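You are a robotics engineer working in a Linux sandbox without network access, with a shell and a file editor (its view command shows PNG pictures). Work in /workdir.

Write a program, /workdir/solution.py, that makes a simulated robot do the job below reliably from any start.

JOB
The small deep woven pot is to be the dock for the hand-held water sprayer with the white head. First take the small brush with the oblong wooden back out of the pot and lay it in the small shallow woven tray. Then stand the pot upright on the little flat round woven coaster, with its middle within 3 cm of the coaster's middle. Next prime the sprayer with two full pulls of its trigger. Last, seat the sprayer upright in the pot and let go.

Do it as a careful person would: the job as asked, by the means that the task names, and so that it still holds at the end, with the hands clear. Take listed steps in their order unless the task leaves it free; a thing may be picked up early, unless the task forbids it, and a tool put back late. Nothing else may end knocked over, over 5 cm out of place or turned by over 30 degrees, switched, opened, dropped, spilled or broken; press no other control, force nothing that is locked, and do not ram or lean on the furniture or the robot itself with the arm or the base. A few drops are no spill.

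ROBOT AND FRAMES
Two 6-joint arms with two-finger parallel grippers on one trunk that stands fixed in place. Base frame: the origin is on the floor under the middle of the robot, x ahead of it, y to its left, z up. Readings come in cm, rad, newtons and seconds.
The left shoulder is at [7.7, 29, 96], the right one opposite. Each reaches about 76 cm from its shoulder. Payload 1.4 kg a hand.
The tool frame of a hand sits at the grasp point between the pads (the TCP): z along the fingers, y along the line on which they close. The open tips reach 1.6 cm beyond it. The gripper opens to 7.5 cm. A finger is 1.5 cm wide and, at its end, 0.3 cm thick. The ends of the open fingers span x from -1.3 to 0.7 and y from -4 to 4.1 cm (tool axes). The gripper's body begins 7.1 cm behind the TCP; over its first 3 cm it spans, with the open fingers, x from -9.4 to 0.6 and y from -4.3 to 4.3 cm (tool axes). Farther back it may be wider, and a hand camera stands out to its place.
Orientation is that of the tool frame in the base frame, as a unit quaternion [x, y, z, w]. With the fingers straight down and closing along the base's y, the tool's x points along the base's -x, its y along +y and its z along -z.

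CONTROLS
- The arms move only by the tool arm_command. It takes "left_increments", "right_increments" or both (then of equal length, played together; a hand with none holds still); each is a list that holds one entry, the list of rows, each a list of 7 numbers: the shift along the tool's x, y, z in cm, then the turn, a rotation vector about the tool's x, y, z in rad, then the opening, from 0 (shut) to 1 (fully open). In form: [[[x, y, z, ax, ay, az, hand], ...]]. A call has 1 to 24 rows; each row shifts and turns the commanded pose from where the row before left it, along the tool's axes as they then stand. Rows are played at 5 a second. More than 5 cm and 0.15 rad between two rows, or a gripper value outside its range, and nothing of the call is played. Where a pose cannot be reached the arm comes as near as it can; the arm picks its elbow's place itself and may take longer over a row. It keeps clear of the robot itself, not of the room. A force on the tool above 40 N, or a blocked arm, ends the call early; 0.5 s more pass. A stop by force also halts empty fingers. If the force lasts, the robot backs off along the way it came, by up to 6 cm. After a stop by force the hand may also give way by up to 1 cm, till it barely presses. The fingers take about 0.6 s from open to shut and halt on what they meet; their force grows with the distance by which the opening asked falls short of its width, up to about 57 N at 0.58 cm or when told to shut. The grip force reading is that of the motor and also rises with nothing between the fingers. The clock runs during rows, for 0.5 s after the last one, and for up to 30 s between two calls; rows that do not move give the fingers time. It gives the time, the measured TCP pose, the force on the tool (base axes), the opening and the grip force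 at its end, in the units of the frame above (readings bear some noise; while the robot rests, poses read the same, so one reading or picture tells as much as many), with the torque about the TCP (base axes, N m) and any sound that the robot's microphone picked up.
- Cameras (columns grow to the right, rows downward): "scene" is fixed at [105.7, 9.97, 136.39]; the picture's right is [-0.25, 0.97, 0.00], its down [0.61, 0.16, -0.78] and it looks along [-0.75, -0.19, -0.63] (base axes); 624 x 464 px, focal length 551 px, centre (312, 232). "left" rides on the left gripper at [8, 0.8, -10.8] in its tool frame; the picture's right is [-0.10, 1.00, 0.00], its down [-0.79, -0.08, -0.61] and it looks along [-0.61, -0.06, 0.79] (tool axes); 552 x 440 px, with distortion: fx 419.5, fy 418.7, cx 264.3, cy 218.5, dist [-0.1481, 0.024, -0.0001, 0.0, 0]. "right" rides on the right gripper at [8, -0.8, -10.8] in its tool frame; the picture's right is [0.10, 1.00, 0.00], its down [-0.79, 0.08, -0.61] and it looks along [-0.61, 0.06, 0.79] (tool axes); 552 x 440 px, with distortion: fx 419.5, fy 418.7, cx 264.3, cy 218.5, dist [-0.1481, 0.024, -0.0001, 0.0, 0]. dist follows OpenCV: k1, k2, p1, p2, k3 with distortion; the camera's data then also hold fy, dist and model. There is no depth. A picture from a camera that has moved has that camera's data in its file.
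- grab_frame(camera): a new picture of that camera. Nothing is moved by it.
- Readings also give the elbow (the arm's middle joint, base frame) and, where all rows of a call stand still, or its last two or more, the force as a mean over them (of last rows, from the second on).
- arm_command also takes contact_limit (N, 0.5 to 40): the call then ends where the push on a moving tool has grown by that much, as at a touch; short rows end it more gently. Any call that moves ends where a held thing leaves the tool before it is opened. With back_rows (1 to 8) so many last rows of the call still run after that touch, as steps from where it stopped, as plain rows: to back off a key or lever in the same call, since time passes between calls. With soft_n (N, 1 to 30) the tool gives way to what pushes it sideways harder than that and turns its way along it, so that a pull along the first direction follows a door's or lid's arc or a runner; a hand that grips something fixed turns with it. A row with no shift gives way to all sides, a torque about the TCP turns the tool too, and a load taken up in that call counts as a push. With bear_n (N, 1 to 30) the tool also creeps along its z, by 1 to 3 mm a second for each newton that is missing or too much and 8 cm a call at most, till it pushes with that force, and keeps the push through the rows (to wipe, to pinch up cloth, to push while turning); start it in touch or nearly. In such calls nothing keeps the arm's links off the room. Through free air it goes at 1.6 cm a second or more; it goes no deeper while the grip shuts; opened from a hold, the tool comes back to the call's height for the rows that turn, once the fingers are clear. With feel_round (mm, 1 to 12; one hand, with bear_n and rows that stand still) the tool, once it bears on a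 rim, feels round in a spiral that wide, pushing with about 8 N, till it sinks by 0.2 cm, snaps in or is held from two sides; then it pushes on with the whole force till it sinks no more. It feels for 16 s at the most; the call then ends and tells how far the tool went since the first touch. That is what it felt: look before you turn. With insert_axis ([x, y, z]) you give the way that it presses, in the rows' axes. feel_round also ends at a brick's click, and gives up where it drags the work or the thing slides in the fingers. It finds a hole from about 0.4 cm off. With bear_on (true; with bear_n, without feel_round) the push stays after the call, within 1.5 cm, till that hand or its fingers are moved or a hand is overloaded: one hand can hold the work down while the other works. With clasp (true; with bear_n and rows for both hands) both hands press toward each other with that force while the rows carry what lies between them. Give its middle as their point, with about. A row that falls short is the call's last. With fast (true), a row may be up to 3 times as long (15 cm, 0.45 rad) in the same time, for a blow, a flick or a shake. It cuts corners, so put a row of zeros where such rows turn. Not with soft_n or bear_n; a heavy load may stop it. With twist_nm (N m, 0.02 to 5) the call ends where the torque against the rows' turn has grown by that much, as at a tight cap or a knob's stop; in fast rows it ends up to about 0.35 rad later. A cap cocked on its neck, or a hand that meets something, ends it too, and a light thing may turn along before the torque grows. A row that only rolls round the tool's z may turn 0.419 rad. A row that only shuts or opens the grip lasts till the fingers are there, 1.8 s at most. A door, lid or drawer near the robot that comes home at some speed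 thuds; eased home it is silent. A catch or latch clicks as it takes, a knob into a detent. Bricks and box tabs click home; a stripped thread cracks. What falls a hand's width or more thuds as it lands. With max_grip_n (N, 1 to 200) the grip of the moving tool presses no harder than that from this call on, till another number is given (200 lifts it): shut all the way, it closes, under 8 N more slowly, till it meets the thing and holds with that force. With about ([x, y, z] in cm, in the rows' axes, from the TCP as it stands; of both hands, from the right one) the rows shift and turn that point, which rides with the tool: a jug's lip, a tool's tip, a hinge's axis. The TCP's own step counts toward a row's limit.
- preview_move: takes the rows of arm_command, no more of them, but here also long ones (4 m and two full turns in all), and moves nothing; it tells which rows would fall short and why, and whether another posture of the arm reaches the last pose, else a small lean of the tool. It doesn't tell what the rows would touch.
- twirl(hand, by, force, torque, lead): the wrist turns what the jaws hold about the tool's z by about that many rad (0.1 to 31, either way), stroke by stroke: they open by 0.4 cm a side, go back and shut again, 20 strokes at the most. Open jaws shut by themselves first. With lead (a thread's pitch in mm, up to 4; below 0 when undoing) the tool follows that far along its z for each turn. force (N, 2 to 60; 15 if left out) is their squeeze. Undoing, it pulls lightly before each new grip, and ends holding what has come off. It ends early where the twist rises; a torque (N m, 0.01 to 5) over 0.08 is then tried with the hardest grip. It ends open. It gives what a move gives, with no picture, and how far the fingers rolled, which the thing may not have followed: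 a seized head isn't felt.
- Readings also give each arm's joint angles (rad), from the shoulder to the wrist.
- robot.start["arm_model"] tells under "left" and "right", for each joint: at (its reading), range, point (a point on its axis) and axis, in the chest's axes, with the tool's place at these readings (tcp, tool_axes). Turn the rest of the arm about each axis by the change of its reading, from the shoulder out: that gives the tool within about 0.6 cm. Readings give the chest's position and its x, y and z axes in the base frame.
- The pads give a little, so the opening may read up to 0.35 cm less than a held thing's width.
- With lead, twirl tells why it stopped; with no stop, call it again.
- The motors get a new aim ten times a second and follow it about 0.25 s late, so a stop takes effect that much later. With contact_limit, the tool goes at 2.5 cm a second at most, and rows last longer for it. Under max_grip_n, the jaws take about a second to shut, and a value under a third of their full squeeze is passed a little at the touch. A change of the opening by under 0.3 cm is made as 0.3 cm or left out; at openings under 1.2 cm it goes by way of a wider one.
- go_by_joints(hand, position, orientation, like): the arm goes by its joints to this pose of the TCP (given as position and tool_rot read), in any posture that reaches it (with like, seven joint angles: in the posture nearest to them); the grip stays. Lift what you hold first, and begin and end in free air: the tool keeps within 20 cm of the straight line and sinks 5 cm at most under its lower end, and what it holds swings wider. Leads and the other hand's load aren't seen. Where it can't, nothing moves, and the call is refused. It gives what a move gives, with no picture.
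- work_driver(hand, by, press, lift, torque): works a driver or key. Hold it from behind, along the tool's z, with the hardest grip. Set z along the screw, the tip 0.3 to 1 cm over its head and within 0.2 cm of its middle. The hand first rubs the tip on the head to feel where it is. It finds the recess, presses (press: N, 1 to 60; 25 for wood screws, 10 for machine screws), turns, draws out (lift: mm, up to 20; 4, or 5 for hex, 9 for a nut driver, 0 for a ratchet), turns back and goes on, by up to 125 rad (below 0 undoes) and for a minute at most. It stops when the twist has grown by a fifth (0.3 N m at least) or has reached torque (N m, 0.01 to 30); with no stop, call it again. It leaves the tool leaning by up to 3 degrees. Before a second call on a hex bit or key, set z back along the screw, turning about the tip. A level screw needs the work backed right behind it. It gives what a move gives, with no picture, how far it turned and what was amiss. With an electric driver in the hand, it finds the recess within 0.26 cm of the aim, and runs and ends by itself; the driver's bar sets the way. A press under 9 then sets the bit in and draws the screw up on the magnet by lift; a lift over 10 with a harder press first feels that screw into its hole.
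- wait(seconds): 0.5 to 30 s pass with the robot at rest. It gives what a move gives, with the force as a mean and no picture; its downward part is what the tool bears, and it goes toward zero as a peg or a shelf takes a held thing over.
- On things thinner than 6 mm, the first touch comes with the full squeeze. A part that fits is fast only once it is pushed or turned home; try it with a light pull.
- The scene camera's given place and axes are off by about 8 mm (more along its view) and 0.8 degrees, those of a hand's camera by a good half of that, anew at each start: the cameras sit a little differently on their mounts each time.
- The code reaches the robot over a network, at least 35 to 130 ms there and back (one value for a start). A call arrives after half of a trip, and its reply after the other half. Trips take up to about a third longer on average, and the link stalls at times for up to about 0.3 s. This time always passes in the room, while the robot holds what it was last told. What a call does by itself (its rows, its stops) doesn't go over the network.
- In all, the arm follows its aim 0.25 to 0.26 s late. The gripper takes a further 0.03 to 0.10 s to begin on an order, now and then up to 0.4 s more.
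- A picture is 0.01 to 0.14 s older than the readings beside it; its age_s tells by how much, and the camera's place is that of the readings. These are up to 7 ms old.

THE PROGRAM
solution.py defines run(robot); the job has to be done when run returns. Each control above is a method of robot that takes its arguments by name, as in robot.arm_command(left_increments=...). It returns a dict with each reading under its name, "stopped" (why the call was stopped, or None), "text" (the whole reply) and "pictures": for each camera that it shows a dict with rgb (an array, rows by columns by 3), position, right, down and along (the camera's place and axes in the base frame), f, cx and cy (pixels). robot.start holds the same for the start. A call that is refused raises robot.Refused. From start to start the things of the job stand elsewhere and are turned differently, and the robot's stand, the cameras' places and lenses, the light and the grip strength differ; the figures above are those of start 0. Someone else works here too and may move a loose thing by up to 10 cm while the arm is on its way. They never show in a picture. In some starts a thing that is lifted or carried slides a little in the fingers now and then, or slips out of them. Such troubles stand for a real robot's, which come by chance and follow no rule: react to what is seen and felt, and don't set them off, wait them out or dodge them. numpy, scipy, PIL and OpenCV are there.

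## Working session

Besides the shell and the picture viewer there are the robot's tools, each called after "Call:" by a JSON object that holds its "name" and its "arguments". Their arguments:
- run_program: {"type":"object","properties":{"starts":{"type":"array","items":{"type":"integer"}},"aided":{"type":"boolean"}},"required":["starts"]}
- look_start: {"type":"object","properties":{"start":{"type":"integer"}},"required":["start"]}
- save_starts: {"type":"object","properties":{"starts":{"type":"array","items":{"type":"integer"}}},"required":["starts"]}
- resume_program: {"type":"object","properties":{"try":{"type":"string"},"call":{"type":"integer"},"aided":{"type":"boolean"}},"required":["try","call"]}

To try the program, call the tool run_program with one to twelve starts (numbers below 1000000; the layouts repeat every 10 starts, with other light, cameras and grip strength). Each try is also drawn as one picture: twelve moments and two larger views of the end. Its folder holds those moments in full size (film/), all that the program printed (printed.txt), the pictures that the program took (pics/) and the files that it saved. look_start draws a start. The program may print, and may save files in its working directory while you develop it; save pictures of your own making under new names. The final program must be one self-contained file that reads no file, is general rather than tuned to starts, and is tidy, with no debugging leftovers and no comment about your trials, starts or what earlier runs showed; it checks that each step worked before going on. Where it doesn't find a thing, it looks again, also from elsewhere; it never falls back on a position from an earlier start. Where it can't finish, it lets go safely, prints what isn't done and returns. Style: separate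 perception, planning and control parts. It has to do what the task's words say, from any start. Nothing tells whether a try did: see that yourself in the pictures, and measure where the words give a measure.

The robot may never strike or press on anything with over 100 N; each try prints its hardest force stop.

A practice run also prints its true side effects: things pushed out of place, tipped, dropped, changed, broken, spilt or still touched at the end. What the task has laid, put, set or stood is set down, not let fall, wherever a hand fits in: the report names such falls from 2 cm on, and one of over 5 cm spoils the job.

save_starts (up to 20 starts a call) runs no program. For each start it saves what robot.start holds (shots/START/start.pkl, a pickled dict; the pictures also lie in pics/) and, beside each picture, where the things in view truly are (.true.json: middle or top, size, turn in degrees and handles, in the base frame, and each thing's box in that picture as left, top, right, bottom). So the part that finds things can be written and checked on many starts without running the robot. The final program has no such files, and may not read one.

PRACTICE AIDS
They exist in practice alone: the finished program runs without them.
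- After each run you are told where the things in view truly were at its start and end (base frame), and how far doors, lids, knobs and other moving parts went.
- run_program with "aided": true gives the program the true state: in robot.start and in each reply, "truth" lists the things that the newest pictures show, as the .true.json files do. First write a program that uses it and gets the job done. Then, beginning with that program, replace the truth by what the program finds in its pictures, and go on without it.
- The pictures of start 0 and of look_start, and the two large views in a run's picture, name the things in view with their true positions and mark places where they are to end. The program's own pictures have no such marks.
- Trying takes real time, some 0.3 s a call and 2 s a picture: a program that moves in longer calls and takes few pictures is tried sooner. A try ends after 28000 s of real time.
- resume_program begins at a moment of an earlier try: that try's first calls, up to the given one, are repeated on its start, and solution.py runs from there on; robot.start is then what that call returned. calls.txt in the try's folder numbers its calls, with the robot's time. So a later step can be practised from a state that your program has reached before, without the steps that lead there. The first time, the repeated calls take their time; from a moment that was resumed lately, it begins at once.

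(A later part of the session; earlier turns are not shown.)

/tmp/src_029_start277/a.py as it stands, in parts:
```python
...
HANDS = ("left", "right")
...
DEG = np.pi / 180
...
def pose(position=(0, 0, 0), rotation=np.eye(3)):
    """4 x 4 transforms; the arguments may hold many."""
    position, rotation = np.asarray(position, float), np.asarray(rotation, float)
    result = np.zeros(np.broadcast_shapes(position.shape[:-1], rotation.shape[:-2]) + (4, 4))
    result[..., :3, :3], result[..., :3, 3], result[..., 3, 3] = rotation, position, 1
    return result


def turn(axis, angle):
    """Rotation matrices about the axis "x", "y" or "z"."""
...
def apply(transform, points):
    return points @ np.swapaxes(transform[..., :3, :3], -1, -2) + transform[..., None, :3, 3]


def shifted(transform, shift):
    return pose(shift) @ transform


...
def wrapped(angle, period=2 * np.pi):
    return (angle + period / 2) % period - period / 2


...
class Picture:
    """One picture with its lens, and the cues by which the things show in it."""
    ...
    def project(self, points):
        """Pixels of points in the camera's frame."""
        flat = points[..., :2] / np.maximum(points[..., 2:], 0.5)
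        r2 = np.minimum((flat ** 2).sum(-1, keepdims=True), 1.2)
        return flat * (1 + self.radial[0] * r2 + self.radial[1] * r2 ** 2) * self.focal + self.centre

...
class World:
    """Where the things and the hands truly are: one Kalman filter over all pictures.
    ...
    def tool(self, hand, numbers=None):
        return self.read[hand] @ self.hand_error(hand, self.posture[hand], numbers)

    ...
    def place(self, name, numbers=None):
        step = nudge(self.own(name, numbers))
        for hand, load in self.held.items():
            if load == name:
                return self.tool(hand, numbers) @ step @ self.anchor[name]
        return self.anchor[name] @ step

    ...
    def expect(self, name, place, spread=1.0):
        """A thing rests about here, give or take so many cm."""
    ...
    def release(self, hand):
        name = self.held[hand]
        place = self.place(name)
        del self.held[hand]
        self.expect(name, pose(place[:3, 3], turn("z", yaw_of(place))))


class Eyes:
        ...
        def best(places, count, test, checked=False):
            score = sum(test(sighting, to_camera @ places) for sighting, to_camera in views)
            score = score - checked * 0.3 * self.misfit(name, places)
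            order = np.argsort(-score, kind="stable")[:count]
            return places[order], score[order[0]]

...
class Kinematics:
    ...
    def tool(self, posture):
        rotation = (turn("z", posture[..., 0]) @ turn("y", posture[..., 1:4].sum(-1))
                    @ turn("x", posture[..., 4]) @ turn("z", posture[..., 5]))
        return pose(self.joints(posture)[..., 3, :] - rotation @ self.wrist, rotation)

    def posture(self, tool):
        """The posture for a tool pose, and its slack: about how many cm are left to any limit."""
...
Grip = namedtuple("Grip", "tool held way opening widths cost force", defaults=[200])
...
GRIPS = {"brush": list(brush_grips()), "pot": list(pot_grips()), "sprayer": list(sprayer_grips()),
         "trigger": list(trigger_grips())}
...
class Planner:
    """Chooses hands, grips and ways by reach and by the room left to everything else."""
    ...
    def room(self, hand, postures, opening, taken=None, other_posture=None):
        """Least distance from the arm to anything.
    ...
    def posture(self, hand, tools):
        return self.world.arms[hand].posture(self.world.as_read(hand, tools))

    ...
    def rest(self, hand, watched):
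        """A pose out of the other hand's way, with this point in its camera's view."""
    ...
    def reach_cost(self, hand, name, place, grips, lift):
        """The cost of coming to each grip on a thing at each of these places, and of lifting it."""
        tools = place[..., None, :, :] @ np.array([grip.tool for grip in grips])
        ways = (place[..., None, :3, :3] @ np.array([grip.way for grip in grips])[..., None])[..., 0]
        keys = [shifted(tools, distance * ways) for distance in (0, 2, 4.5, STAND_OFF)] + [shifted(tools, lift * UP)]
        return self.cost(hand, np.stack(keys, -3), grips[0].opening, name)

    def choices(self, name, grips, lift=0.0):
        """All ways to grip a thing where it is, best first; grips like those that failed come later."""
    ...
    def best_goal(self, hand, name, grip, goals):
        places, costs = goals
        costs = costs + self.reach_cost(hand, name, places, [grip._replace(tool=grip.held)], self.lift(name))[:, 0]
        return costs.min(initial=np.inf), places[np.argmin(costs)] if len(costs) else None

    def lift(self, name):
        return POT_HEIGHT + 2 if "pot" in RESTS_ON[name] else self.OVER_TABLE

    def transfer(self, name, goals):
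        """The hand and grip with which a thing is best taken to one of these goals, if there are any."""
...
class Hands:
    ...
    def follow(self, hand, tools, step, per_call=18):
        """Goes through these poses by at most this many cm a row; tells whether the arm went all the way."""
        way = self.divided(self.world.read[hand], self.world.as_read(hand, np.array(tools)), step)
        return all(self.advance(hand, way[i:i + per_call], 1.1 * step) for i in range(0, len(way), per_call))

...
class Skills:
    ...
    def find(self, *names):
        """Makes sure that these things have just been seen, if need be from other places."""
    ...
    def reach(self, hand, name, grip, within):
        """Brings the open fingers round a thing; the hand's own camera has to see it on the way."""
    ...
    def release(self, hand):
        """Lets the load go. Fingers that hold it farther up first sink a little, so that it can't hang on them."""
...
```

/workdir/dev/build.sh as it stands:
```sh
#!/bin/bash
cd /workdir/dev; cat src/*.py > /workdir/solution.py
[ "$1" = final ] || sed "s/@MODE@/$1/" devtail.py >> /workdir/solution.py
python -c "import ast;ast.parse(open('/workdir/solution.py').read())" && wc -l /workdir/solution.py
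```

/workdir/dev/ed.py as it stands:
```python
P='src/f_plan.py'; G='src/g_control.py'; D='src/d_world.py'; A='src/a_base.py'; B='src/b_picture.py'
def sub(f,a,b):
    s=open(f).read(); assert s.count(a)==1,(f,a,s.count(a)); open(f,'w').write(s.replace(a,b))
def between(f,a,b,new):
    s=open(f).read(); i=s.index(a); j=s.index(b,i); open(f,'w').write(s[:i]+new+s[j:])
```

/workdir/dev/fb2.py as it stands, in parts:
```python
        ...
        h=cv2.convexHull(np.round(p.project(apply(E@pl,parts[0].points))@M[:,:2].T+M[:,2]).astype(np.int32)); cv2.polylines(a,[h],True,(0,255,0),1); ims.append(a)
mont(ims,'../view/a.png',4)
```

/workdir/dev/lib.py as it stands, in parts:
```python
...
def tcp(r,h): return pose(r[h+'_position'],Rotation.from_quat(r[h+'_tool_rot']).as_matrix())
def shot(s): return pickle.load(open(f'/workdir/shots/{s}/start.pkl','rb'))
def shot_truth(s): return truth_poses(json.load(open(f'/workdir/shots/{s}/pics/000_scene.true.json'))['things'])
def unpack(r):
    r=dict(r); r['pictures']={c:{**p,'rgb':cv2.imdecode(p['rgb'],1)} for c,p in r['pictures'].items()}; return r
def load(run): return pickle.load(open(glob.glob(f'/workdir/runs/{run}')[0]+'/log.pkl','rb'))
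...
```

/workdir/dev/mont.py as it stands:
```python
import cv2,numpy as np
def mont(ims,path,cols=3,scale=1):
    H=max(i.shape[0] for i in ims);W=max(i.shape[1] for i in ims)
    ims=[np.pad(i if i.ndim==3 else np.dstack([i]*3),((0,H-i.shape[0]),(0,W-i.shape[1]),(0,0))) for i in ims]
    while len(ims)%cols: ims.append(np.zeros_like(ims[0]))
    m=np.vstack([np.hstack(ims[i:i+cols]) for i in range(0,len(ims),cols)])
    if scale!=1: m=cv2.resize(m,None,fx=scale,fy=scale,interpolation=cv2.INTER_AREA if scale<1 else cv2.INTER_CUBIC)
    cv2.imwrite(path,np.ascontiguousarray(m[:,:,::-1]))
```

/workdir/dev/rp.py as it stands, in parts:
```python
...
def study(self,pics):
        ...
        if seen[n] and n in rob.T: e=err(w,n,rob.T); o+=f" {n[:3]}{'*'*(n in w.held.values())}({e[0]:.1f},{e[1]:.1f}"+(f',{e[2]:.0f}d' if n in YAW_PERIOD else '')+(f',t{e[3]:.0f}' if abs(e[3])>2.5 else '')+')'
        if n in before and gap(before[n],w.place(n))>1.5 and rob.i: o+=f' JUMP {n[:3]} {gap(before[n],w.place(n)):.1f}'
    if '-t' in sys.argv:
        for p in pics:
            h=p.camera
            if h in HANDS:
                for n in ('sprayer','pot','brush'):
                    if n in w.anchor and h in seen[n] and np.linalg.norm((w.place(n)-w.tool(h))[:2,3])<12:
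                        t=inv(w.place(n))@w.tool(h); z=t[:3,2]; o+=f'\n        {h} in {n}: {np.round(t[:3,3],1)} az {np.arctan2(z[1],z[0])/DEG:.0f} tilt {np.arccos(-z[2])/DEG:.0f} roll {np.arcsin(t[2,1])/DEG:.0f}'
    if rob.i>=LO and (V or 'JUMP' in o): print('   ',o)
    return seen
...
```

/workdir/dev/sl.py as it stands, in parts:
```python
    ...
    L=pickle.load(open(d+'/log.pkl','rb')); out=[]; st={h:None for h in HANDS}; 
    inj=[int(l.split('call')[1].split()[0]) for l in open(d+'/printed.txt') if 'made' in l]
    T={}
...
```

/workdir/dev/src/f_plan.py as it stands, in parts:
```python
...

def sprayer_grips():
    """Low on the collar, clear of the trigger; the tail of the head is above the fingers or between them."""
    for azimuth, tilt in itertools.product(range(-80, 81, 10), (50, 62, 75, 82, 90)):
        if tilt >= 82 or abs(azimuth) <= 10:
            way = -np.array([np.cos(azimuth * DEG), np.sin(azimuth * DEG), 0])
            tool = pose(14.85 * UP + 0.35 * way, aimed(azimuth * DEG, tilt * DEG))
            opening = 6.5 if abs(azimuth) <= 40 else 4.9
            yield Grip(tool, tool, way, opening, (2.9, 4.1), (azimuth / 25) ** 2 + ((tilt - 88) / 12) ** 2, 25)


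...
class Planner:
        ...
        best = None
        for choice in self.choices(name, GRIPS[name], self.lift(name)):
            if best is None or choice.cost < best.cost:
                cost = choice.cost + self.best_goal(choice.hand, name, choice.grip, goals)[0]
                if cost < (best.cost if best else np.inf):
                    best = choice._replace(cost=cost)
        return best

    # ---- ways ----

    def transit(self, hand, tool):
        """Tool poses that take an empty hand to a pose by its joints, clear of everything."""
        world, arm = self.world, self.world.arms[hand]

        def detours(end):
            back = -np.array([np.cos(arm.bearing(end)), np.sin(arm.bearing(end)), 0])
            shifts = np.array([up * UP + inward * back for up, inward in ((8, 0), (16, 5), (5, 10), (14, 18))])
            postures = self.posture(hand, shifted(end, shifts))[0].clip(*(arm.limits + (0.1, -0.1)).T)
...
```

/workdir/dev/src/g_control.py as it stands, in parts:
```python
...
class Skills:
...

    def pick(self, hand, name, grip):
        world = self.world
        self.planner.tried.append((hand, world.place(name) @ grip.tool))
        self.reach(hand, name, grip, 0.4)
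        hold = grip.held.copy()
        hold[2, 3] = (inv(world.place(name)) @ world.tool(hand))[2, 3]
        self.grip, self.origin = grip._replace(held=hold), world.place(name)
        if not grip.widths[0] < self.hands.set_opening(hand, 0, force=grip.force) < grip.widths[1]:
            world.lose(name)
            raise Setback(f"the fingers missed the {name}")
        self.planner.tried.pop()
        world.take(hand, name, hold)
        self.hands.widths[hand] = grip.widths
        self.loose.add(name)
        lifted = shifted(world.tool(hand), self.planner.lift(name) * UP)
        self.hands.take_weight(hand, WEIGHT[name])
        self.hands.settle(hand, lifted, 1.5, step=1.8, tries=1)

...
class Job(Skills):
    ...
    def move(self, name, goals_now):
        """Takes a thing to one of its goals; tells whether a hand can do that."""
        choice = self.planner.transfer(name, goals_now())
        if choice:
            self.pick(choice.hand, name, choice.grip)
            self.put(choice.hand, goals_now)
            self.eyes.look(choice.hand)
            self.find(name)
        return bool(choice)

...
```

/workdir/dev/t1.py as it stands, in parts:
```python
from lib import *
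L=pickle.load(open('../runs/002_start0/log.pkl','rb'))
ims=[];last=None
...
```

```bash
cd /workdir/dev; python - <<'E' 2>&1 | tail
from lib import *
L=load('029_start277'); ims=[]
for i in (133,146,147,148,153,154):
    for c,p in unpack(L[i][2])['pictures'].items():
        im=p['rgb'].copy()
        if c!='right':
            P=Picture(c,p); ce=P.project(apply(inv(P.given_pose),np.array([[61,2,86.]])))[0].astype(int); x0,y0=max(0,ce[0]-110),max(0,ce[1]-88); im=cv2.resize(im[y0:y0+176,x0:x0+220],None,fx=2.5,fy=2.5,interpolation=cv2.INTER_CUBIC)
        cv2.putText(im,f'{i} {c}',(5,18),0,.6,(255,255,0),2); ims.append(im)
mont(ims,'../view/a.png',3)
for i in (135,136,137,139,140,141,142,145):
    r=L[i][2]; t=tcp(r,'right'); z=t[:3,2]; print(i,t[:3,3],f'az {np.arctan2(z[1],z[0])/DEG:.0f} tilt {np.arccos(-z[2])/DEG:.0f} roll {np.arcsin(t[2,1])/DEG:.0f}',[ (x['name'][:12],x.get('centre')) for x in r['truth'] if 'spray' in x['name']])
E
```

```text
135 [63.72 12.48 87.48] az 58 tilt 92 roll 2 [('trigger of t', [64.8, 16.8, 89.1]), ('water spraye', [64.9, 12.9, 79.8]), ('spray head o', [64.8, 14.6, 83.1])]
136 [63.65 12.4  90.43] az 58 tilt 92 roll 2 [('trigger of t', [65.1, 17.2, 88.6]), ('water spraye', [64.9, 11.6, 80.2]), ('spray head o', [65.0, 13.9, 83.1])]
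137 [63.62 12.44 90.43] az 58 tilt 92 roll 2 [('trigger of t', [65.1, 17.3, 88.6]), ('water spraye', [64.9, 11.6, 80.2]), ('spray head o', [65.0, 13.9, 83.1])]
139 [63.7  12.55 90.42] az 58 tilt 93 roll 2 [('trigger of t', [65.2, 17.3, 88.5]), ('water spraye', [64.9, 11.6, 80.2]), ('spray head o', [65.1, 13.9, 83.1])]
140 [63.46 12.87 90.45] az 58 tilt 93 roll 2 [('trigger of t', [66.8, 16.7, 88.6]), ('water spraye', [65.8, 11.1, 80.2]), ('spray head o', [66.2, 13.4, 83.1])]
141 [64.04 12.3  90.19] az 58 tilt 94 roll 1 [('trigger of t', [67.3, 16.2, 88.7]), ('water spraye', [66.1, 10.9, 80.2]), ('spray head o', [66.5, 13.1, 83.2])]
142 [62.23 10.58 90.17] az 58 tilt 95 roll 1 [('trigger of t', [65.4, 14.6, 88.8]), ('water spraye', [64.6, 9.5, 80.1]), ('spray head o', [64.9, 11.6, 83.2])]
145 [58.71  5.05 89.86] az 58 tilt 93 roll 1 [('trigger of t', [62.0, 9.1, 88.9]), ('water spraye', [61.1, 4.2, 80.1]), ('spray head o', [61.4, 6.2, 83.2])]
```

View /workdir/view/a.png

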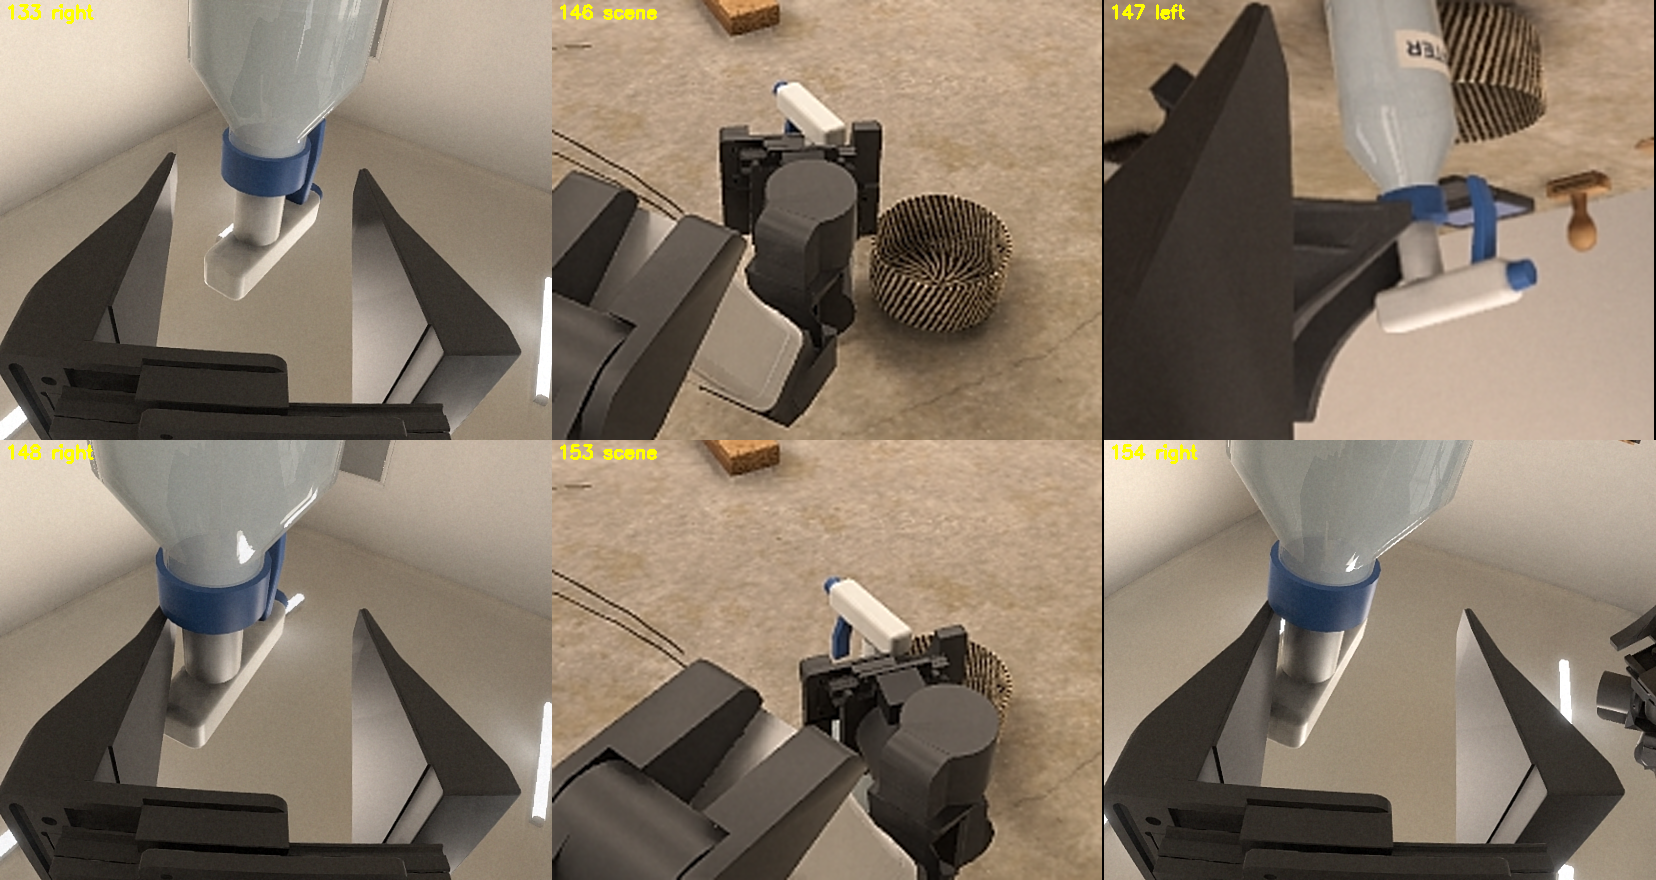

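```bash
cd /workdir/dev; cat sl.py; grep -c "sprayer has slipped" ../runs/*/printed.txt | grep -v ':0' | sed 's/..\/runs\///;s/\/printed.txt//' | tr '\n' ' '; echo; grep -l "made sprayer" ../runs/*/printed.txt | sed 's/..\/runs\///;s/\/printed.txt//' | tr '\n' ' '
```

```text
"""all real slips in logged runs: sl.py GLOB..."""
from lib import *
for g in sys.argv[1:]:
  for d in sorted(glob.glob(f'/workdir/runs/{g}*')):
    if not os.path.exists(d+'/log.pkl'): continue
    L=pickle.load(open(d+'/log.pkl','rb')); out=[]; st={h:None for h in HANDS}; 
    inj=[int(l.split('call')[1].split()[0]) for l in open(d+'/printed.txt') if 'made' in l]
    T={}
    for i,(n,k,r) in enumerate(L):
        if 'left_position' not in r: continue
        prev=dict(T)
        for t in r.get('truth') or []:
            if t['name'] in NAMES and 'centre' in t: T[NAMES[t['name']]]=t
        if n!='arm_command': continue
        h='left' if 'left_increments' in k else 'right'; rows=np.array(k[h+'_increments'][0]); o=r[h+'_opening']; f=r[h+'_finger_force']
        if rows[-1,6]>0: st[h]=None; continue
        if st[h] is None:
            nm='pot' if o<1.9 else 'trig' if o>4.3 else 'sprayer' if r[h+'_position'][2]>84.5 else 'brush'
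            st[h]=[nm,r['clock'],r[h+'_position'][2],o,False]; continue
        nm,t0,z0,o0,done=st[h]
        if nm!='trig' and not done and (f<10 or abs(o-o0)>.35 or 'left the tool' in (r['stopped'] or '')):
            st[h][4]=True; t=T.get(nm,{}); p=prev.get(nm,{})
            out.append(f"{i} {nm}{' INJ'*(i in inj)} dt {r['clock']-t0:.1f} dz {r[h+'_position'][2]-z0:.1f} o {o0:.1f}>{o:.1f} f{f:.0f} foot {p.get('foot_top_z',[0])[0]}>{t.get('foot_top_z',[0])[0]} tilt {t.get('tilt')} {'LEFT' if 'left the tool' in (r['stopped'] or '') else ''}")
    print(os.path.basename(d),' | '.join(out))
010_start119:2 011_start119:1 011_start128:1 012_start135:1 013_start135:1 014_start141:2 014_start142:1 014_start143:1 014_start144:1 014_start145:1 014_start146:1 014_start147:1 014_start148:2 014_start149:1 014_start150:1 015_start142:2 016_start157:2 020_start184:1 020_start193:1 020_start194:1 021_start196:1 024_start248:2 028_start263:2 029_start277:1 
014_start141 014_start142 014_start143 014_start144 014_start145 014_start146 014_start147 014_start148 014_start149 014_start150 015_start142 
```

```bash
cd /workdir/dev; cat > ss.py <<'E'
"""what follows a sprayer slip"""
from lib import *
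for run_ in sys.argv[1:]:
    L=load(run_); T={}; st=None; show=0; print(run_)
    for i,(n,k,r) in enumerate(L):
        if 'left_position' not in r: continue
        for t in r.get('truth') or []:
            if t['name']=='water sprayer' and 'centre' in t: T=t
        if n!='arm_command': continue
        h='left' if 'left_increments' in k else 'right'; rows=np.array(k[h+'_increments'][0]); o=r[h+'_opening']; p=tcp(r,h)
        if rows[-1,6]>0: st=None
        elif st is None: st=[o,3.2<o<4 and p[2,3]>84.5,p[2,3]]
        elif st[1] and abs(o-st[0])>.35:
            st[1]=False; show=9; z=p[:3,2]; print(f"   az in sprayer {wrapped(np.arctan2(z[1],z[0])-T['yaw']*DEG-np.pi)/DEG:.0f} tilt {np.arccos(-z[2])/DEG:.0f} z0 {st[2]}",end=': ')
        if show:
            show-=1; print(f"[{i} z{p[2,3]:.1f} o{o:.1f} t{T.get('tilt')} f{T['foot_top_z'][0]} d{np.linalg.norm(p[:2,3]-T['centre'][:2]):.0f}]",end='' if show else '\n')
E
python ss.py 010_start119 011_start119 011_start128 012_start135 013_start135 016_start157 020_start184 020_start193 020_start194 021_start196 028_start263 029_start277 2>&1 | tail -50
```

```text
010_start119
   az in sprayer -27 tilt 93 z0 87.6: [107 z91.3 o2.0 t12 f72.0 d1][108 z93.7 o2.0 t14 f74.4 d1][109 z96.1 o2.0 t13 f76.9 d0][110 z96.2 o2.0 t13 f77.1 d0][111 z96.5 o2.0 t12 f77.5 d0][112 z97.7 o6.5 t8 f71.8 d6][113 z99.3 o6.5 t8 f71.8 d8][114 z96.8 o6.5 t8 f71.8 d10][115 z96.5 o6.5 t8 f71.8 d13]
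   az in sprayer 1 tilt 95 z0 88.56: [162 z93.9 o2.1 t0 f72.4 d1][163 z93.8 o6.5 t0 f72.4 d1][164 z93.6 o6.5 t0 f72.4 d3][165 z93.4 o6.5 t0 f72.4 d6][166 z93.2 o6.5 t0 f72.4 d8][168 z88.6 o6.5 t0 f72.4 d8][169 z88.6 o6.5 t0 f72.4 d8][172 z88.6 o6.5 t0 f72.4 d6][174 z88.4 o6.5 t0 f72.4 d3]
   az in sprayer -2 tilt 84 z0 88.43: [179 z95.2 o2.1 t4 f75.0 d2][180 z96.4 o2.1 t3 f76.1 d2][181 z92.6 o2.1 t3 f72.4 d2][182 z92.5 o2.1 t3 f72.3 d1][183 z92.4 o2.1 t3 f72.3 d1][184 z92.4 o2.1 t3 f72.3 d2][185 z91.3 o6.5 t0 f72.4 d3][186 z90.8 o6.5 t8 f72.3 d3][187 z90.6 o6.5 t1 f72.4 d6]
011_start119
   az in sprayer -42 tilt 93 z0 88.4: [104 z91.2 o2.5 t16 f71.9 d3][105 z91.1 o2.4 t15 f71.9 d3][106 z90.8 o2.4 t15 f71.8 d3][107 z90.8 o2.4 t14 f71.7 d3][108 z90.8 o2.4 t14 f71.7 d2][109 z90.7 o6.5 t10 f71.9 d3][110 z90.5 o6.5 t8 f71.9 d3][111 z90.4 o6.5 t6 f72.0 d3][112 z90.3 o6.5 t6 f72.0 d3]
011_start128
   az in sprayer -6 tilt 92 z0 88.35: [138 z97.2 o2.1 t15 f74.2 d1][139 z97.2 o2.1 t15 f74.2 d1][140 z96.7 o2.1 t15 f73.8 d1][141 z96.2 o2.1 t15 f73.3 d1][142 z95.1 o2.1 t16 f72.3 d1][143 z94.8 o2.1 t15 f71.9 d1][144 z94.7 o2.1 t14 f71.9 d1][145 z94.6 o2.1 t14 f71.9 d1][146 z94.7 o6.5 t0 f72.0 d2]
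012_start135
   az in sprayer -30 tilt 89 z0 86.7: [153 z89.2 o2.6 t18 f71.6 d3][154 z89.2 o2.6 t18 f71.6 d3][155 z89.1 o2.6 t18 f71.6 d3][156 z89.1 o2.6 t18 f71.6 d3][157 z89.2 o6.5 t16 f71.8 d3][158 z89.1 o6.5 t13 f71.8 d3][159 z89.1 o6.5 t12 f71.8 d3][160 z89.1 o6.5 t12 f71.8 d3][161 z89.1 o6.5 t12 f71.8 d3]
013_start135
   az in sprayer -1 tilt 91 z0 87.65: [124 z91.5 o2.2 t0 f72.0 d2][125 z91.5 o2.2 t0 f72.0 d2][126 z91.5 o2.2 t0 f72.0 d2][127 z91.5 o2.2 t0 f72.0 d2][128 z91.5 o6.5 t0 f72.0 d2][129 z88.8 o6.5 t0 f72.0 d2][130 z87.3 o6.5 t0 f72.0 d1][131 z86.7 o6.5 t0 f72.0 d2][132 z86.8 o6.5 t0 f72.0 d5]
016_start157
   az in sprayer -30 tilt 93 z0 87.34: [107 z90.6 o3.2 t5 f71.9 d1][108 z90.7 o2.2 t10 f71.9 d2][109 z90.6 o2.2 t10 f71.9 d1][110 z90.5 o2.2 t10 f71.9 d1][111 z90.3 o6.5 t8 f71.8 d2][112 z89.8 o6.5 t9 f71.8 d2][113 z89.5 o6.5 t3 f71.9 d2][114 z89.4 o6.5 t3 f71.9 d2][115 z89.2 o6.5 t3 f71.9 d2]
   az in sprayer -3 tilt 94 z0 87.61: [132 z99.0 o1.6 t0 f72.0 d1][133 z98.9 o0.0 t0 f72.0 d1][134 z98.9 o6.5 t0 f72.0 d1][135 z98.5 o6.5 t0 f72.0 d1][136 z98.6 o6.5 t0 f72.0 d4][137 z98.5 o6.5 t0 f72.0 d6][138 z98.3 o6.5 t0 f72.0 d8][142 z97.0 o7.5 t0 f72.0 d41][143 z88.0 o6.5 t0 f72.0 d10]
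020_start184
   az in sprayer -1 tilt 90 z0 86.34: [105 z90.8 o2.3 t0 f72.0 d1][106 z90.8 o2.2 t0 f72.0 d1][107 z90.7 o2.2 t0 f72.0 d1][108 z90.8 o2.2 t0 f72.0 d1][109 z90.8 o6.5 t0 f72.0 d1][110 z88.8 o6.5 t0 f72.0 d1][111 z89.4 o6.5 t0 f72.0 d4][112 z89.2 o6.5 t0 f72.0 d6][113 z89.3 o6.5 t0 f72.0 d8]
020_start193
   az in sprayer 2 tilt 95 z0 89.3: [110 z99.0 o1.3 t0 f72.0 d1][111 z99.1 o0.0 t0 f72.0 d1][112 z99.1 o6.4 t0 f72.0 d1][113 z98.5 o6.4 t0 f72.0 d2][114 z98.7 o6.4 t0 f72.0 d4][115 z98.6 o6.4 t0 f72.0 d7][116 z98.3 o6.4 t0 f72.0 d9][120 z89.4 o6.4 t0 f72.0 d9][121 z89.4 o6.4 t0 f72.0 d9]
020_start194
   az in sprayer -2 tilt 90 z0 86.49: [103 z90.1 o2.2 t2 f72.0 d1][104 z90.1 o2.2 t2 f72.0 d2][105 z90.0 o2.2 t1 f72.0 d2][106 z90.1 o2.2 t1 f72.0 d2][107 z90.1 o6.5 t0 f72.0 d2][108 z88.8 o6.5 t0 f72.0 d2][109 z88.8 o6.5 t0 f72.0 d4][110 z89.1 o6.5 t0 f72.0 d7][111 z88.8 o6.5 t0 f72.0 d9]
021_start196
028_start263
   az in sprayer 1 tilt 94 z0 88.85: [131 z99.0 o0.8 t0 f72.0 d1][132 z98.9 o0.0 t0 f72.0 d1][133 z98.9 o6.5 t0 f72.0 d1][134 z98.2 o6.5 t0 f72.0 d1][135 z98.8 o6.5 t0 f72.0 d3][136 z98.6 o6.5 t0 f72.0 d6][137 z98.3 o6.5 t0 f72.0 d9][141 z89.5 o6.5 t0 f72.0 d9][142 z89.4 o6.5 t0 f72.0 d9]
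   az in sprayer 1 tilt 96 z0 89.24: [152 z100.4 o0.1 t0 f72.0 d0][153 z100.4 o6.5 t0 f72.0 d0][154 z99.3 o6.5 t0 f72.0 d1][155 z100.5 o6.5 t0 f72.0 d4][156 z99.8 o6.5 t0 f72.0 d6][157 z99.7 o6.5 t0 f72.0 d9][161 z89.7 o6.5 t0 f72.0 d9][162 z89.7 o6.5 t0 f72.0 d9][165 z89.4 o6.5 t0 f72.0 d6]
029_start277
   az in sprayer -27 tilt 92 z0 87.48: [136 z90.4 o2.4 t11 f71.8 d1][137 z90.4 o2.4 t11 f71.8 d2][138 z90.4 o2.4 t12 f71.9 d2][139 z90.4 o2.4 t11 f71.9 d2][140 z90.5 o6.5 t11 f71.9 d3][141 z90.2 o6.5 t10 f71.8 d2][142 z90.2 o6.5 t7 f71.9 d3][143 z90.1 o6.5 t7 f71.9 d3][144 z89.9 o6.5 t7 f71.9 d2]
```

```bash
cd /workdir/dev; cat > t12.py <<'E'
from lib import *
for s in range(10):
    st=shot(s); T=shot_truth(s); w=World(st); w.lost=set()
    for n in ('tray','coaster','sprayer'): w.expect(n,T[n])
    w.expect('pot',T['coaster']); w.expect('brush',T['tray']); P=Planner(w)
    for h in HANDS: w.posture[h]=P.posture(h,P.rest(h,P.MIDDLE))[0]
    goals=P.goals('sprayer','pot'); best={}
    for c in P.choices('sprayer',GRIPS['sprayer'],P.lift('sprayer')):
        z=c.grip.tool[:3,2]; az=round(np.arctan2(z[1],z[0])/DEG); tl=round(np.arccos(-z[2])/DEG)
        if abs(az)>40 and c.cost>15: continue
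        t=c.cost+P.best_goal(c.hand,'sprayer',c.grip,goals)[0]
        if t<best.get((c.hand[0],az),(99,))[0]: best[c.hand[0],az]=(t,tl)
    print(s,T['sprayer'][:2,3],T['coaster'][:2,3],' '.join(f'{h}{a}/{v[1]}:{v[0]:.1f}' for (h,a),v in sorted(best.items()) if abs(a)<=50))
E
python t12.py 2>&1 | tail
```

```text
0 [52.2 12. ] [63.7 -3.6] l-50/82:7.1 r-50/82:4.3 r-40/82:2.9 r-30/90:2.0 r-20/90:1.1 r-10/90:0.9 r0/90:1.0 r10/75:4.9
1 [51.1 17. ] [61.7  1.9] l-50/82:6.9 r-50/90:4.1 r-40/90:2.6 r-30/90:1.6 r-20/90:1.0 r-10/90:0.7 r0/82:1.6 r10/75:7.6
2 [60.   4.2] [ 67.9 -13.2] r-50/82:4.3 r-40/90:2.9 r-30/90:1.9 r-20/90:1.4 r-10/82:1.7 r0/75:9.2
3 [61.  7.] [69.9 -5.9] l-50/82:10.7 r-50/90:4.1 r-40/90:2.7 r-30/90:1.8 r-20/90:1.2 r-10/90:1.5 r0/90:9.2
4 [60.   5.8] [ 71.1 -15.9] r-50/90:4.2 r-40/90:2.8 r-30/90:1.9 r-20/90:1.3 r-10/90:1.1 r0/90:1.9
5 [60.  32.5] [68.6 13.4] l-50/82:4.9 l-40/90:3.6 l-30/82:3.7
6 [67.6  7. ] [74.1 -5.2] l-50/90:18.9 r-50/90:4.1 r-40/90:2.8 r-30/90:1.8 r-20/90:5.0
7 [65.  12.1] [72.4  0.2] l-50/90:7.4 r-50/90:4.1 r-40/90:2.7 r-30/90:1.7 r-20/90:2.6
8 [60.  17.9] [66.3  2.2] l-50/82:5.4 l-40/82:5.8 r-50/90:4.0 r-40/90:2.7 r-30/90:1.7 r-20/90:1.2 r-10/90:12.2
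9 [60.  15.4] [64.7 -1.4] l-50/82:5.5 l-40/82:8.4 r-50/90:4.1 r-40/90:2.7 r-30/90:1.7 r-20/82:2.5 r-10/82:12.0
```

```bash
cd /workdir/dev; python sl.py 01 02 2>&1 | grep -o "^[0-9_a-z]*\|[0-9]* \(sprayer\|pot\|brush\) dt[^|]*" | awk '/start/{r=$0;next}{print r,$0}' | sort -k3,3 -s | cut -c1-110 | grep -v brush; cat ../runs/024_start248/calls.txt | sed -n 118,150p | cut -c1-150
```

```text
011_start123 94 pot dt 1.4 dz 2.3 o 0.5>0.8 f0 foot 72.0>71.4 tilt 10 
011_start126 52 pot dt 6.9 dz 3.2 o 0.7>0.0 f38 foot 74.0>71.9 tilt 3 LEFT
011_start128 51 pot dt 1.4 dz 2.4 o 0.5>0.9 f2 foot 72.0>71.3 tilt 13  
011_start130 52 pot dt 1.4 dz 2.4 o 0.5>0.8 f2 foot 72.0>71.8 tilt 11  
011_start130 77 pot dt 1.4 dz 2.3 o 0.5>0.8 f2 foot 72.0>71.5 tilt 12 
010_start119 107 sprayer dt 4.2 dz 3.7 o 3.6>2.0 f53 foot 73.8>72.0 tilt 12  
010_start119 162 sprayer dt 2.1 dz 5.4 o 3.6>2.1 f53 foot 72.4>72.4 tilt 0 LEFT 
010_start119 178 sprayer dt 2.2 dz 3.8 o 3.5>3.8 f0 foot 72.3>72.4 tilt 0 
011_start119 104 sprayer dt 2.0 dz 2.8 o 3.6>2.5 f50 foot 72.0>71.9 tilt 16 
011_start128 138 sprayer dt 4.4 dz 8.9 o 3.6>2.1 f58 foot 73.4>74.2 tilt 15 
012_start135 152 sprayer dt 1.5 dz 2.6 o 3.6>3.7 f0 foot 72.0>71.8 tilt 15 
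013_start135 124 sprayer dt 1.9 dz 3.9 o 3.7>2.2 f16 foot 71.9>72.0 tilt 0 LEFT
014_start141 164 sprayer dt 4.1 dz 11.7 o 3.6>0.9 f0 foot 74.0>72.0 tilt 0 LEFT
014_start148 130 sprayer dt 3.6 dz 9.8 o 3.6>1.2 f0 foot 74.1>72.0 tilt 0 LEFT
015_start142 106 sprayer dt 1.8 dz 2.6 o 3.6>3.8 f0 foot 72.0>72.0 tilt 0 
016_start157 107 sprayer dt 2.0 dz 3.2 o 3.6>3.2 f0 foot 72.0>71.9 tilt 5  
016_start157 132 sprayer dt 4.1 dz 11.3 o 3.6>1.6 f0 foot 74.1>72.0 tilt 0 LEFT
020_start184 105 sprayer dt 2.0 dz 4.5 o 3.6>2.3 f4 foot 72.0>72.0 tilt 0 LEFT
020_start193 110 sprayer dt 3.5 dz 9.7 o 3.6>1.3 f0 foot 73.4>72.0 tilt 0 LEFT
020_start194 103 sprayer dt 2.5 dz 3.6 o 3.6>2.2 f19 foot 72.0>72.0 tilt 2 LEFT
021_start196 111 sprayer dt 2.0 dz 2.2 o 3.6>3.7 f0 foot 72.0>71.9 tilt 4 
022_start209 106 sprayer dt 3.0 dz 3.0 o 3.6>3.1 f25 foot 72.0>71.9 tilt 8 LEFT
028_start263 131 sprayer dt 3.7 dz 10.1 o 3.6>0.8 f0 foot 73.5>72.0 tilt 0 LEFT 
028_start263 152 sprayer dt 4.3 dz 11.1 o 3.6>0.1 f0 foot 73.7>72.0 tilt 0 LEFT
029_start277 136 sprayer dt 3.1 dz 3.0 o 3.6>2.4 f21 foot 72.0>71.8 tilt 11 LEFT
118 165.9 s arm_command
119 165.9 s grab_frame
120 166.0 s grab_frame
121 166.1 s grab_frame
122 169.3 s arm_command
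123 170.2 s arm_command
124 170.3 s grab_frame
125 170.3 s grab_frame
126 173.0 s arm_command
127 173.0 s grab_frame
128 174.9 s arm_command
129 174.9 s grab_frame
130 177.3 s arm_command
131 179.7 s arm_command
132 182.8 s arm_command
133 184.6 s arm_command
134 186.0 s arm_command
135 186.9 s arm_command
136 188.5 s arm_command
137 189.9 s arm_command
138 191.2 s arm_command
139 192.4 s arm_command
140 193.5 s arm_command
141 194.3 s arm_command
142 194.3 s grab_frame
143 194.4 s grab_frame
144 194.4 s grab_frame
145 197.7 s arm_command
146 198.6 s arm_command
147 198.7 s grab_frame
148 198.7 s grab_frame
149 201.3 s arm_command
150 201.4 s grab_frame
```

```bash
cd /workdir/dev; python - <<'E' 2>&1 | tail -30
from lib import *
C="010_start119:107 010_start119:162 011_start119:104 011_start128:138 012_start135:152 013_start135:124 014_start141:164 014_start148:130 015_start142:106 016_start157:107 016_start157:132 020_start184:105 020_start193:110 020_start194:103 021_start196:111 022_start209:106 028_start263:131 028_start263:152 029_start277:136"
for c in C.split():
    run_,j=c.split(':'); j=int(j); L=load(run_); T=None; g=None; shut=False
    for i,(n,k,r) in enumerate(L[:j+2]):
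        for t in r.get('truth') or []:
            if t['name']=='water sprayer' and 'centre' in t: T=t
        if n=='arm_command':
            h='left' if 'left_increments' in k else 'right'; s=k[h+'_increments'][0][-1][6]==0
            if T:
                z=tcp(r,h)[:3,2]; az=wrapped(np.arctan2(z[1],z[0])-T['yaw']*DEG-np.pi)/DEG
                if s and not shut: g=az
            shut=s
            if i==j: e=(az,T['tilt'],r[h+'_opening'],T['yaw'])
    print(c,f'az at grip {g:.0f}, after slip {e[0]:.0f} tilt {e[1]} o {e[2]}')
E
python -c "
from lib import *
w=World(shot(0)); print(w.arms['left'].limits/DEG, w.arms['left'].wrist, w.arms['left'].links)"
```

```text
010_start119:107 az at grip -32, after slip -27 tilt 12 o 2.05
010_start119:162 az at grip -10, after slip 1 tilt 0 o 2.1
011_start119:104 az at grip -41, after slip -42 tilt 16 o 2.5
011_start128:138 az at grip -32, after slip -6 tilt 15 o 2.13
012_start135:152 az at grip -39, after slip -32 tilt 15 o 3.74
013_start135:124 az at grip -33, after slip -1 tilt 0 o 2.23
014_start141:164 az at grip -11, after slip 3 tilt 0 o 0.93
014_start148:130 az at grip -20, after slip -8 tilt 0 o 1.25
015_start142:106 az at grip -11, after slip -7 tilt 0 o 3.78
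016_start157:107 az at grip -34, after slip -30 tilt 5 o 3.25
016_start157:132 az at grip -15, after slip -3 tilt 0 o 1.63
020_start184:105 az at grip -9, after slip -1 tilt 0 o 2.3
020_start193:110 az at grip -7, after slip 2 tilt 0 o 1.29
020_start194:103 az at grip -9, after slip -2 tilt 2 o 2.18
021_start196:111 az at grip -31, after slip -33 tilt 4 o 3.74
022_start209:106 az at grip -20, after slip -27 tilt 8 o 3.1
028_start263:131 az at grip -8, after slip 1 tilt 0 o 0.78
028_start263:152 az at grip -8, after slip 1 tilt 0 o 0.06
029_start277:136 az at grip -33, after slip -27 tilt 11 o 2.44
[[ -91.67   91.67]
 [ -88.    118.  ]
 [  13.75  175.  ]
 [ -88.     88.  ]
 [ -88.     88.  ]
 [-118.    118.  ]] [ -4.39  -0.01 -16.62] [26.4  25.23  7.4 ]
```

```bash
cd /workdir/dev; python - <<'E'
from ed import *
sub(P,'''def sprayer_grips():
    """Low on the collar, clear of the trigger; the tail of the head is above the fingers or between them."""
''','''# Coming from farther aside than this, a finger is under the tail of the sprayer's head and may hook it in a slip.
ASKEW = 15 * DEG


def sprayer_grips():
    """Low on the collar, clear of the trigger, and best from straight behind."""
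''')
sub(P,'''            yield Grip(tool, tool, way, opening, (2.9, 4.1), (azimuth / 25) ** 2 + ((tilt - 88) / 12) ** 2, 25)
''','''            cost = (azimuth / 25) ** 2 + 4 * (abs(azimuth) * DEG > ASKEW) + ((tilt - 88) / 12) ** 2
            yield Grip(tool, tool, way, opening, (2.9, 4.1), cost, 25)
''')
sub(P,'''    # ---- ways ----
''','''    def squaring(self, hand, grip):
        """Turns of the sprayer, step by step, after which a hand that comes askew would come from straight behind.

        There are none if that is needless or out of reach.
        """
        askew = np.arctan2(-grip.way[1], -grip.way[0])
        turns = pose(rotation=turn("z", np.linspace(0, askew, int(abs(askew) / (3 * DEG)) + 2)[1:]))
        costs = self.reach_cost(hand, "sprayer", self.world.place("sprayer") @ turns, [grip], 0)
        return list(turns) if abs(askew) > ASKEW and np.isfinite(costs).all() else []

    # ---- ways ----
''')
sub(G,'''    def pick(self, hand, name, grip):
''','''    def grasp(self, hand, name, grip):
''')
sub(G,'''        self.loose.add(name)
        lifted =''','''
    def swivel(self, hand, name, grip, turns):
        """Turns a thing where it stands."""
        self.grasp(hand, name, grip)
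        self.hands.follow(hand, self.origin @ turns @ inv(self.origin) @ self.world.tool(hand), 0.8, per_call=5)
        self.release(hand)

    def pick(self, hand, name, grip):
        world = self.world
        self.grasp(hand, name, grip)
        self.loose.add(name)
        lifted =''')
sub(G,'''        choice = self.planner.transfer(name, goals_now())
        if choice:
''','''        choice = self.planner.transfer(name, goals_now())
        if choice and name == "sprayer" and (turns := self.planner.squaring(choice.hand, choice.grip)):
            self.swivel(choice.hand, name, choice.grip, turns)
            self.find(name)
            choice = self.planner.transfer(name, goals_now())
        if choice:
''')
E
./build.sh; awk 'length>120' src/*.py; cat > t12.py <<'E'
from lib import *
def az(c): return round(np.arctan2(-c.grip.way[1],-c.grip.way[0])/DEG)
for s in range(10):
    st=shot(s); T=shot_truth(s); w=World(st); w.lost=set()
    for n in ('tray','coaster','sprayer'): w.expect(n,T[n])
    w.expect('pot',T['coaster']); w.expect('brush',T['tray']); P=Planner(w)
    for h in HANDS: w.posture[h]=P.posture(h,P.rest(h,P.MIDDLE))[0]
    c=P.transfer('sprayer',P.goals('sprayer','pot')); o=f'{s} {c.hand} {az(c)} {c.cost:.1f}'
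    t=P.squaring(c.hand,c.grip)
    if t:
        o+=f' turn cost {P.reach_cost(c.hand,"sprayer",w.place("sprayer")@t,[c.grip],0).max():.1f}'
        w.expect('sprayer',w.place('sprayer')@t[-1]); c=P.transfer('sprayer',P.goals('sprayer','pot')); o+=f' -> {c.hand} {az(c)} {c.cost:.1f}'
    print(o)
E
python t12.py 2>&1 | tail
```

```text
1629 /workdir/solution.py
0 right -10 0.9
1 right -10 0.7
2 right -10 1.7
3 right -10 1.5
4 right -10 1.1
5 left -40 7.6
6 right -30 5.8 turn cost 0.2 -> right -10 0.4
7 right -30 5.7 turn cost 0.1 -> right 0 0.3
8 right -20 5.2 turn cost 0.1 -> right -10 0.4
9 right -30 5.7 turn cost 0.1 -> right 0 0.2
```

```bash
cd /workdir/dev; cat >> t12.py <<'E'
    if s==5:
        g=c.grip; pl=w.place('sprayer')@pose(rotation=turn('z',np.arange(10,-51,-10)*DEG))
        for d in (0,4.5,9):
            tools=shifted(pl@g.tool,d*(pl[:,:3,:3]@g.way)); po,sl=P.posture('left',tools); print(d,sl,P.room('left',po,6.5,'sprayer')); 
        print(np.round(po/DEG))
E
python t12.py 2>&1 | tail -16
```

```text
4 right -10 1.1
5 left -40 7.6
0 [3.4  4.75 3.59 2.63 1.92 1.5  1.42] [3.82 4.   4.   4.   4.   4.   4.  ]
4.5 [ 1.98  3.91  2.39  1.07  0.06 -0.56 -0.68] [4.51 4.51 4.51 4.51 4.51 4.51 4.51]
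9 [ 0.52  3.28  1.35 -0.4  -1.84 -2.77 -2.97] [4.51 4.51 4.51 4.51 4.51 4.51 4.51]
[[-26.  54. 104. -68. -86.  -0.]
 [-25.  49. 117. -75. -75.  -0.]
 [-23.  45. 128. -83. -63.  -0.]
 [-18.  42. 138. -90. -48.  -0.]
 [-12.  40. 145. -95. -32.  -0.]
 [ -4.  40. 149. -99. -14.  -0.]
 [  5.  39. 150. -99.   5.   0.]]
6 right -30 5.8 turn cost 0.2 -> right -10 0.4
7 right -30 5.7 turn cost 0.1 -> right 0 0.3
8 right -20 5.2 turn cost 0.1 -> right -10 0.4
9 right -30 5.7 turn cost 0.1 -> right 0 0.2
```

```bash
cd /workdir/dev; python - <<'E'
from ed import *
between(P,'    def squaring(self','    # ---- ways ----','''    def squaring(self, grip):
        """How to turn the sprayer on the spot, so that a hand which comes askew will come from straight behind.

        Gives a hand, its grip and the sprayer's turns step by step; None if that is needless or out of reach.
        """
        askew, grips = np.arctan2(-grip.way[1], -grip.way[0]), GRIPS["sprayer"]
        if abs(askew) < ASKEW:
            return None
        turns = pose(rotation=turn("z", np.linspace(0, askew, int(abs(askew) / (3 * DEG)) + 2)))
        places = self.world.place("sprayer") @ turns
        costs = np.array([self.reach_cost(hand, "sprayer", places, grips, 0).max(0) for hand in HANDS])
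        hand, best = np.unravel_index(np.argmin(costs + [grip.cost for grip in grips]), costs.shape)
        return (HANDS[hand], grips[best], turns[1:]) if np.isfinite(costs[hand, best]) else None

''')
sub(G,'''        if choice and name == "sprayer" and (turns := self.planner.squaring(choice.hand, choice.grip)):
            self.swivel(choice.hand, name, choice.grip, turns)
''','''        if choice and name == "sprayer" and (squaring := self.planner.squaring(choice.grip)):
            self.swivel(name, *squaring)
''')
sub(G,'def swivel(self, hand, name, grip, turns):','def swivel(self, name, hand, grip, turns):')
E
./build.sh; awk 'length>120' src/*.py; cat > t12.py <<'E'
from lib import *
def az(g): return f'{np.arctan2(-g.way[1],-g.way[0])/DEG:.0f}/{np.arccos(-g.tool[2,2])/DEG:.0f}'
rng=np.random.default_rng(int(sys.argv[1])); K=float(sys.argv[2])
for s in list(range(10))*(1 if K==0 else 2):
    st=shot(s); T=shot_truth(s); w=World(st); w.lost=set()
    a=rng.uniform(0,6.28); T['sprayer']=shifted(T['sprayer'],K*np.array([np.cos(a),np.sin(a),0]))@pose(rotation=turn('z',K*rng.uniform(-3,3)*DEG))
    for n in ('tray','coaster','sprayer'): w.expect(n,T[n])
    w.expect('pot',T['coaster']); w.expect('brush',T['tray']); P=Planner(w)
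    for h in HANDS: w.posture[h]=P.posture(h,P.rest(h,P.MIDDLE))[0]
    c=P.transfer('sprayer',P.goals('sprayer','pot'))
    if not c: print(s,'none',T['sprayer'][:2,3]); continue
    o=f'{s} {c.hand} {az(c.grip)} {c.cost:.1f}'
    t0=time.time(); q=P.squaring(c.grip)
    if q:
        o+=f' turn by {q[0]} {az(q[1])} ({time.time()-t0:.1f}s)'
        w.expect('sprayer',w.place('sprayer')@q[2][-1]); c=P.transfer('sprayer',P.goals('sprayer','pot')); o+=f' -> {c.hand} {az(c.grip)} {c.cost:.1f}' if c else ' -> NONE'
    print(o)
E
python t12.py 0 0 2>&1 | tail;  python t12.py 1 8 2>&1 | tail -20
```

```text
1633 /workdir/solution.py
0 right -10/90 0.9
1 right -10/90 0.7
2 right -10/82 1.7
3 right -10/90 1.5
4 right -10/90 1.1
5 left -40/90 7.6 turn by left -30/82 (0.1s) -> left 0/90 1.0
6 right -30/90 5.8 turn by right -30/90 (0.1s) -> right -10/90 0.4
7 right -30/90 5.7 turn by right -30/90 (0.1s) -> right 0/90 0.3
8 right -20/90 5.2 turn by right -20/90 (0.1s) -> right -10/90 0.4
9 right -30/90 5.7 turn by right -30/90 (0.1s) -> right 0/90 0.2
0 right -10/82 2.1
1 right -40/90 6.9 turn by right -40/90 (0.1s) -> right -10/90 0.3
2 right -10/90 1.0
3 right -10/82 1.6
4 right 10/90 1.1
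5 left -40/82 8.7 turn by left -40/82 (0.1s) -> left -10/90 1.1
6 right -40/90 7.0 turn by right -40/90 (0.1s) -> right -10/90 0.4
7 right -30/90 6.5 turn by right -30/90 (0.1s) -> right -10/90 0.3
8 left -40/90 7.7 turn by left -40/82 (0.1s) -> left -10/90 1.0
9 left -30/82 7.2 turn by left -30/82 (0.1s) -> left -10/90 1.2
0 right 0/90 0.8
1 right -10/90 1.3
2 right -60/90 10.0 turn by right -50/82 (0.2s) -> right 0/90 0.2
3 right -10/90 0.7
4 right -50/90 8.5 turn by right -50/90 (0.1s) -> right -10/90 0.4
5 left -10/82 3.7
6 right -20/90 5.8 turn by right -20/90 (0.1s) -> right -10/90 0.9
7 right -20/90 5.7 turn by right -20/90 (0.1s) -> right -10/90 1.0
8 left -50/90 9.1 turn by left -50/82 (0.1s) -> left -10/90 0.9
9 right -10/90 0.3
```

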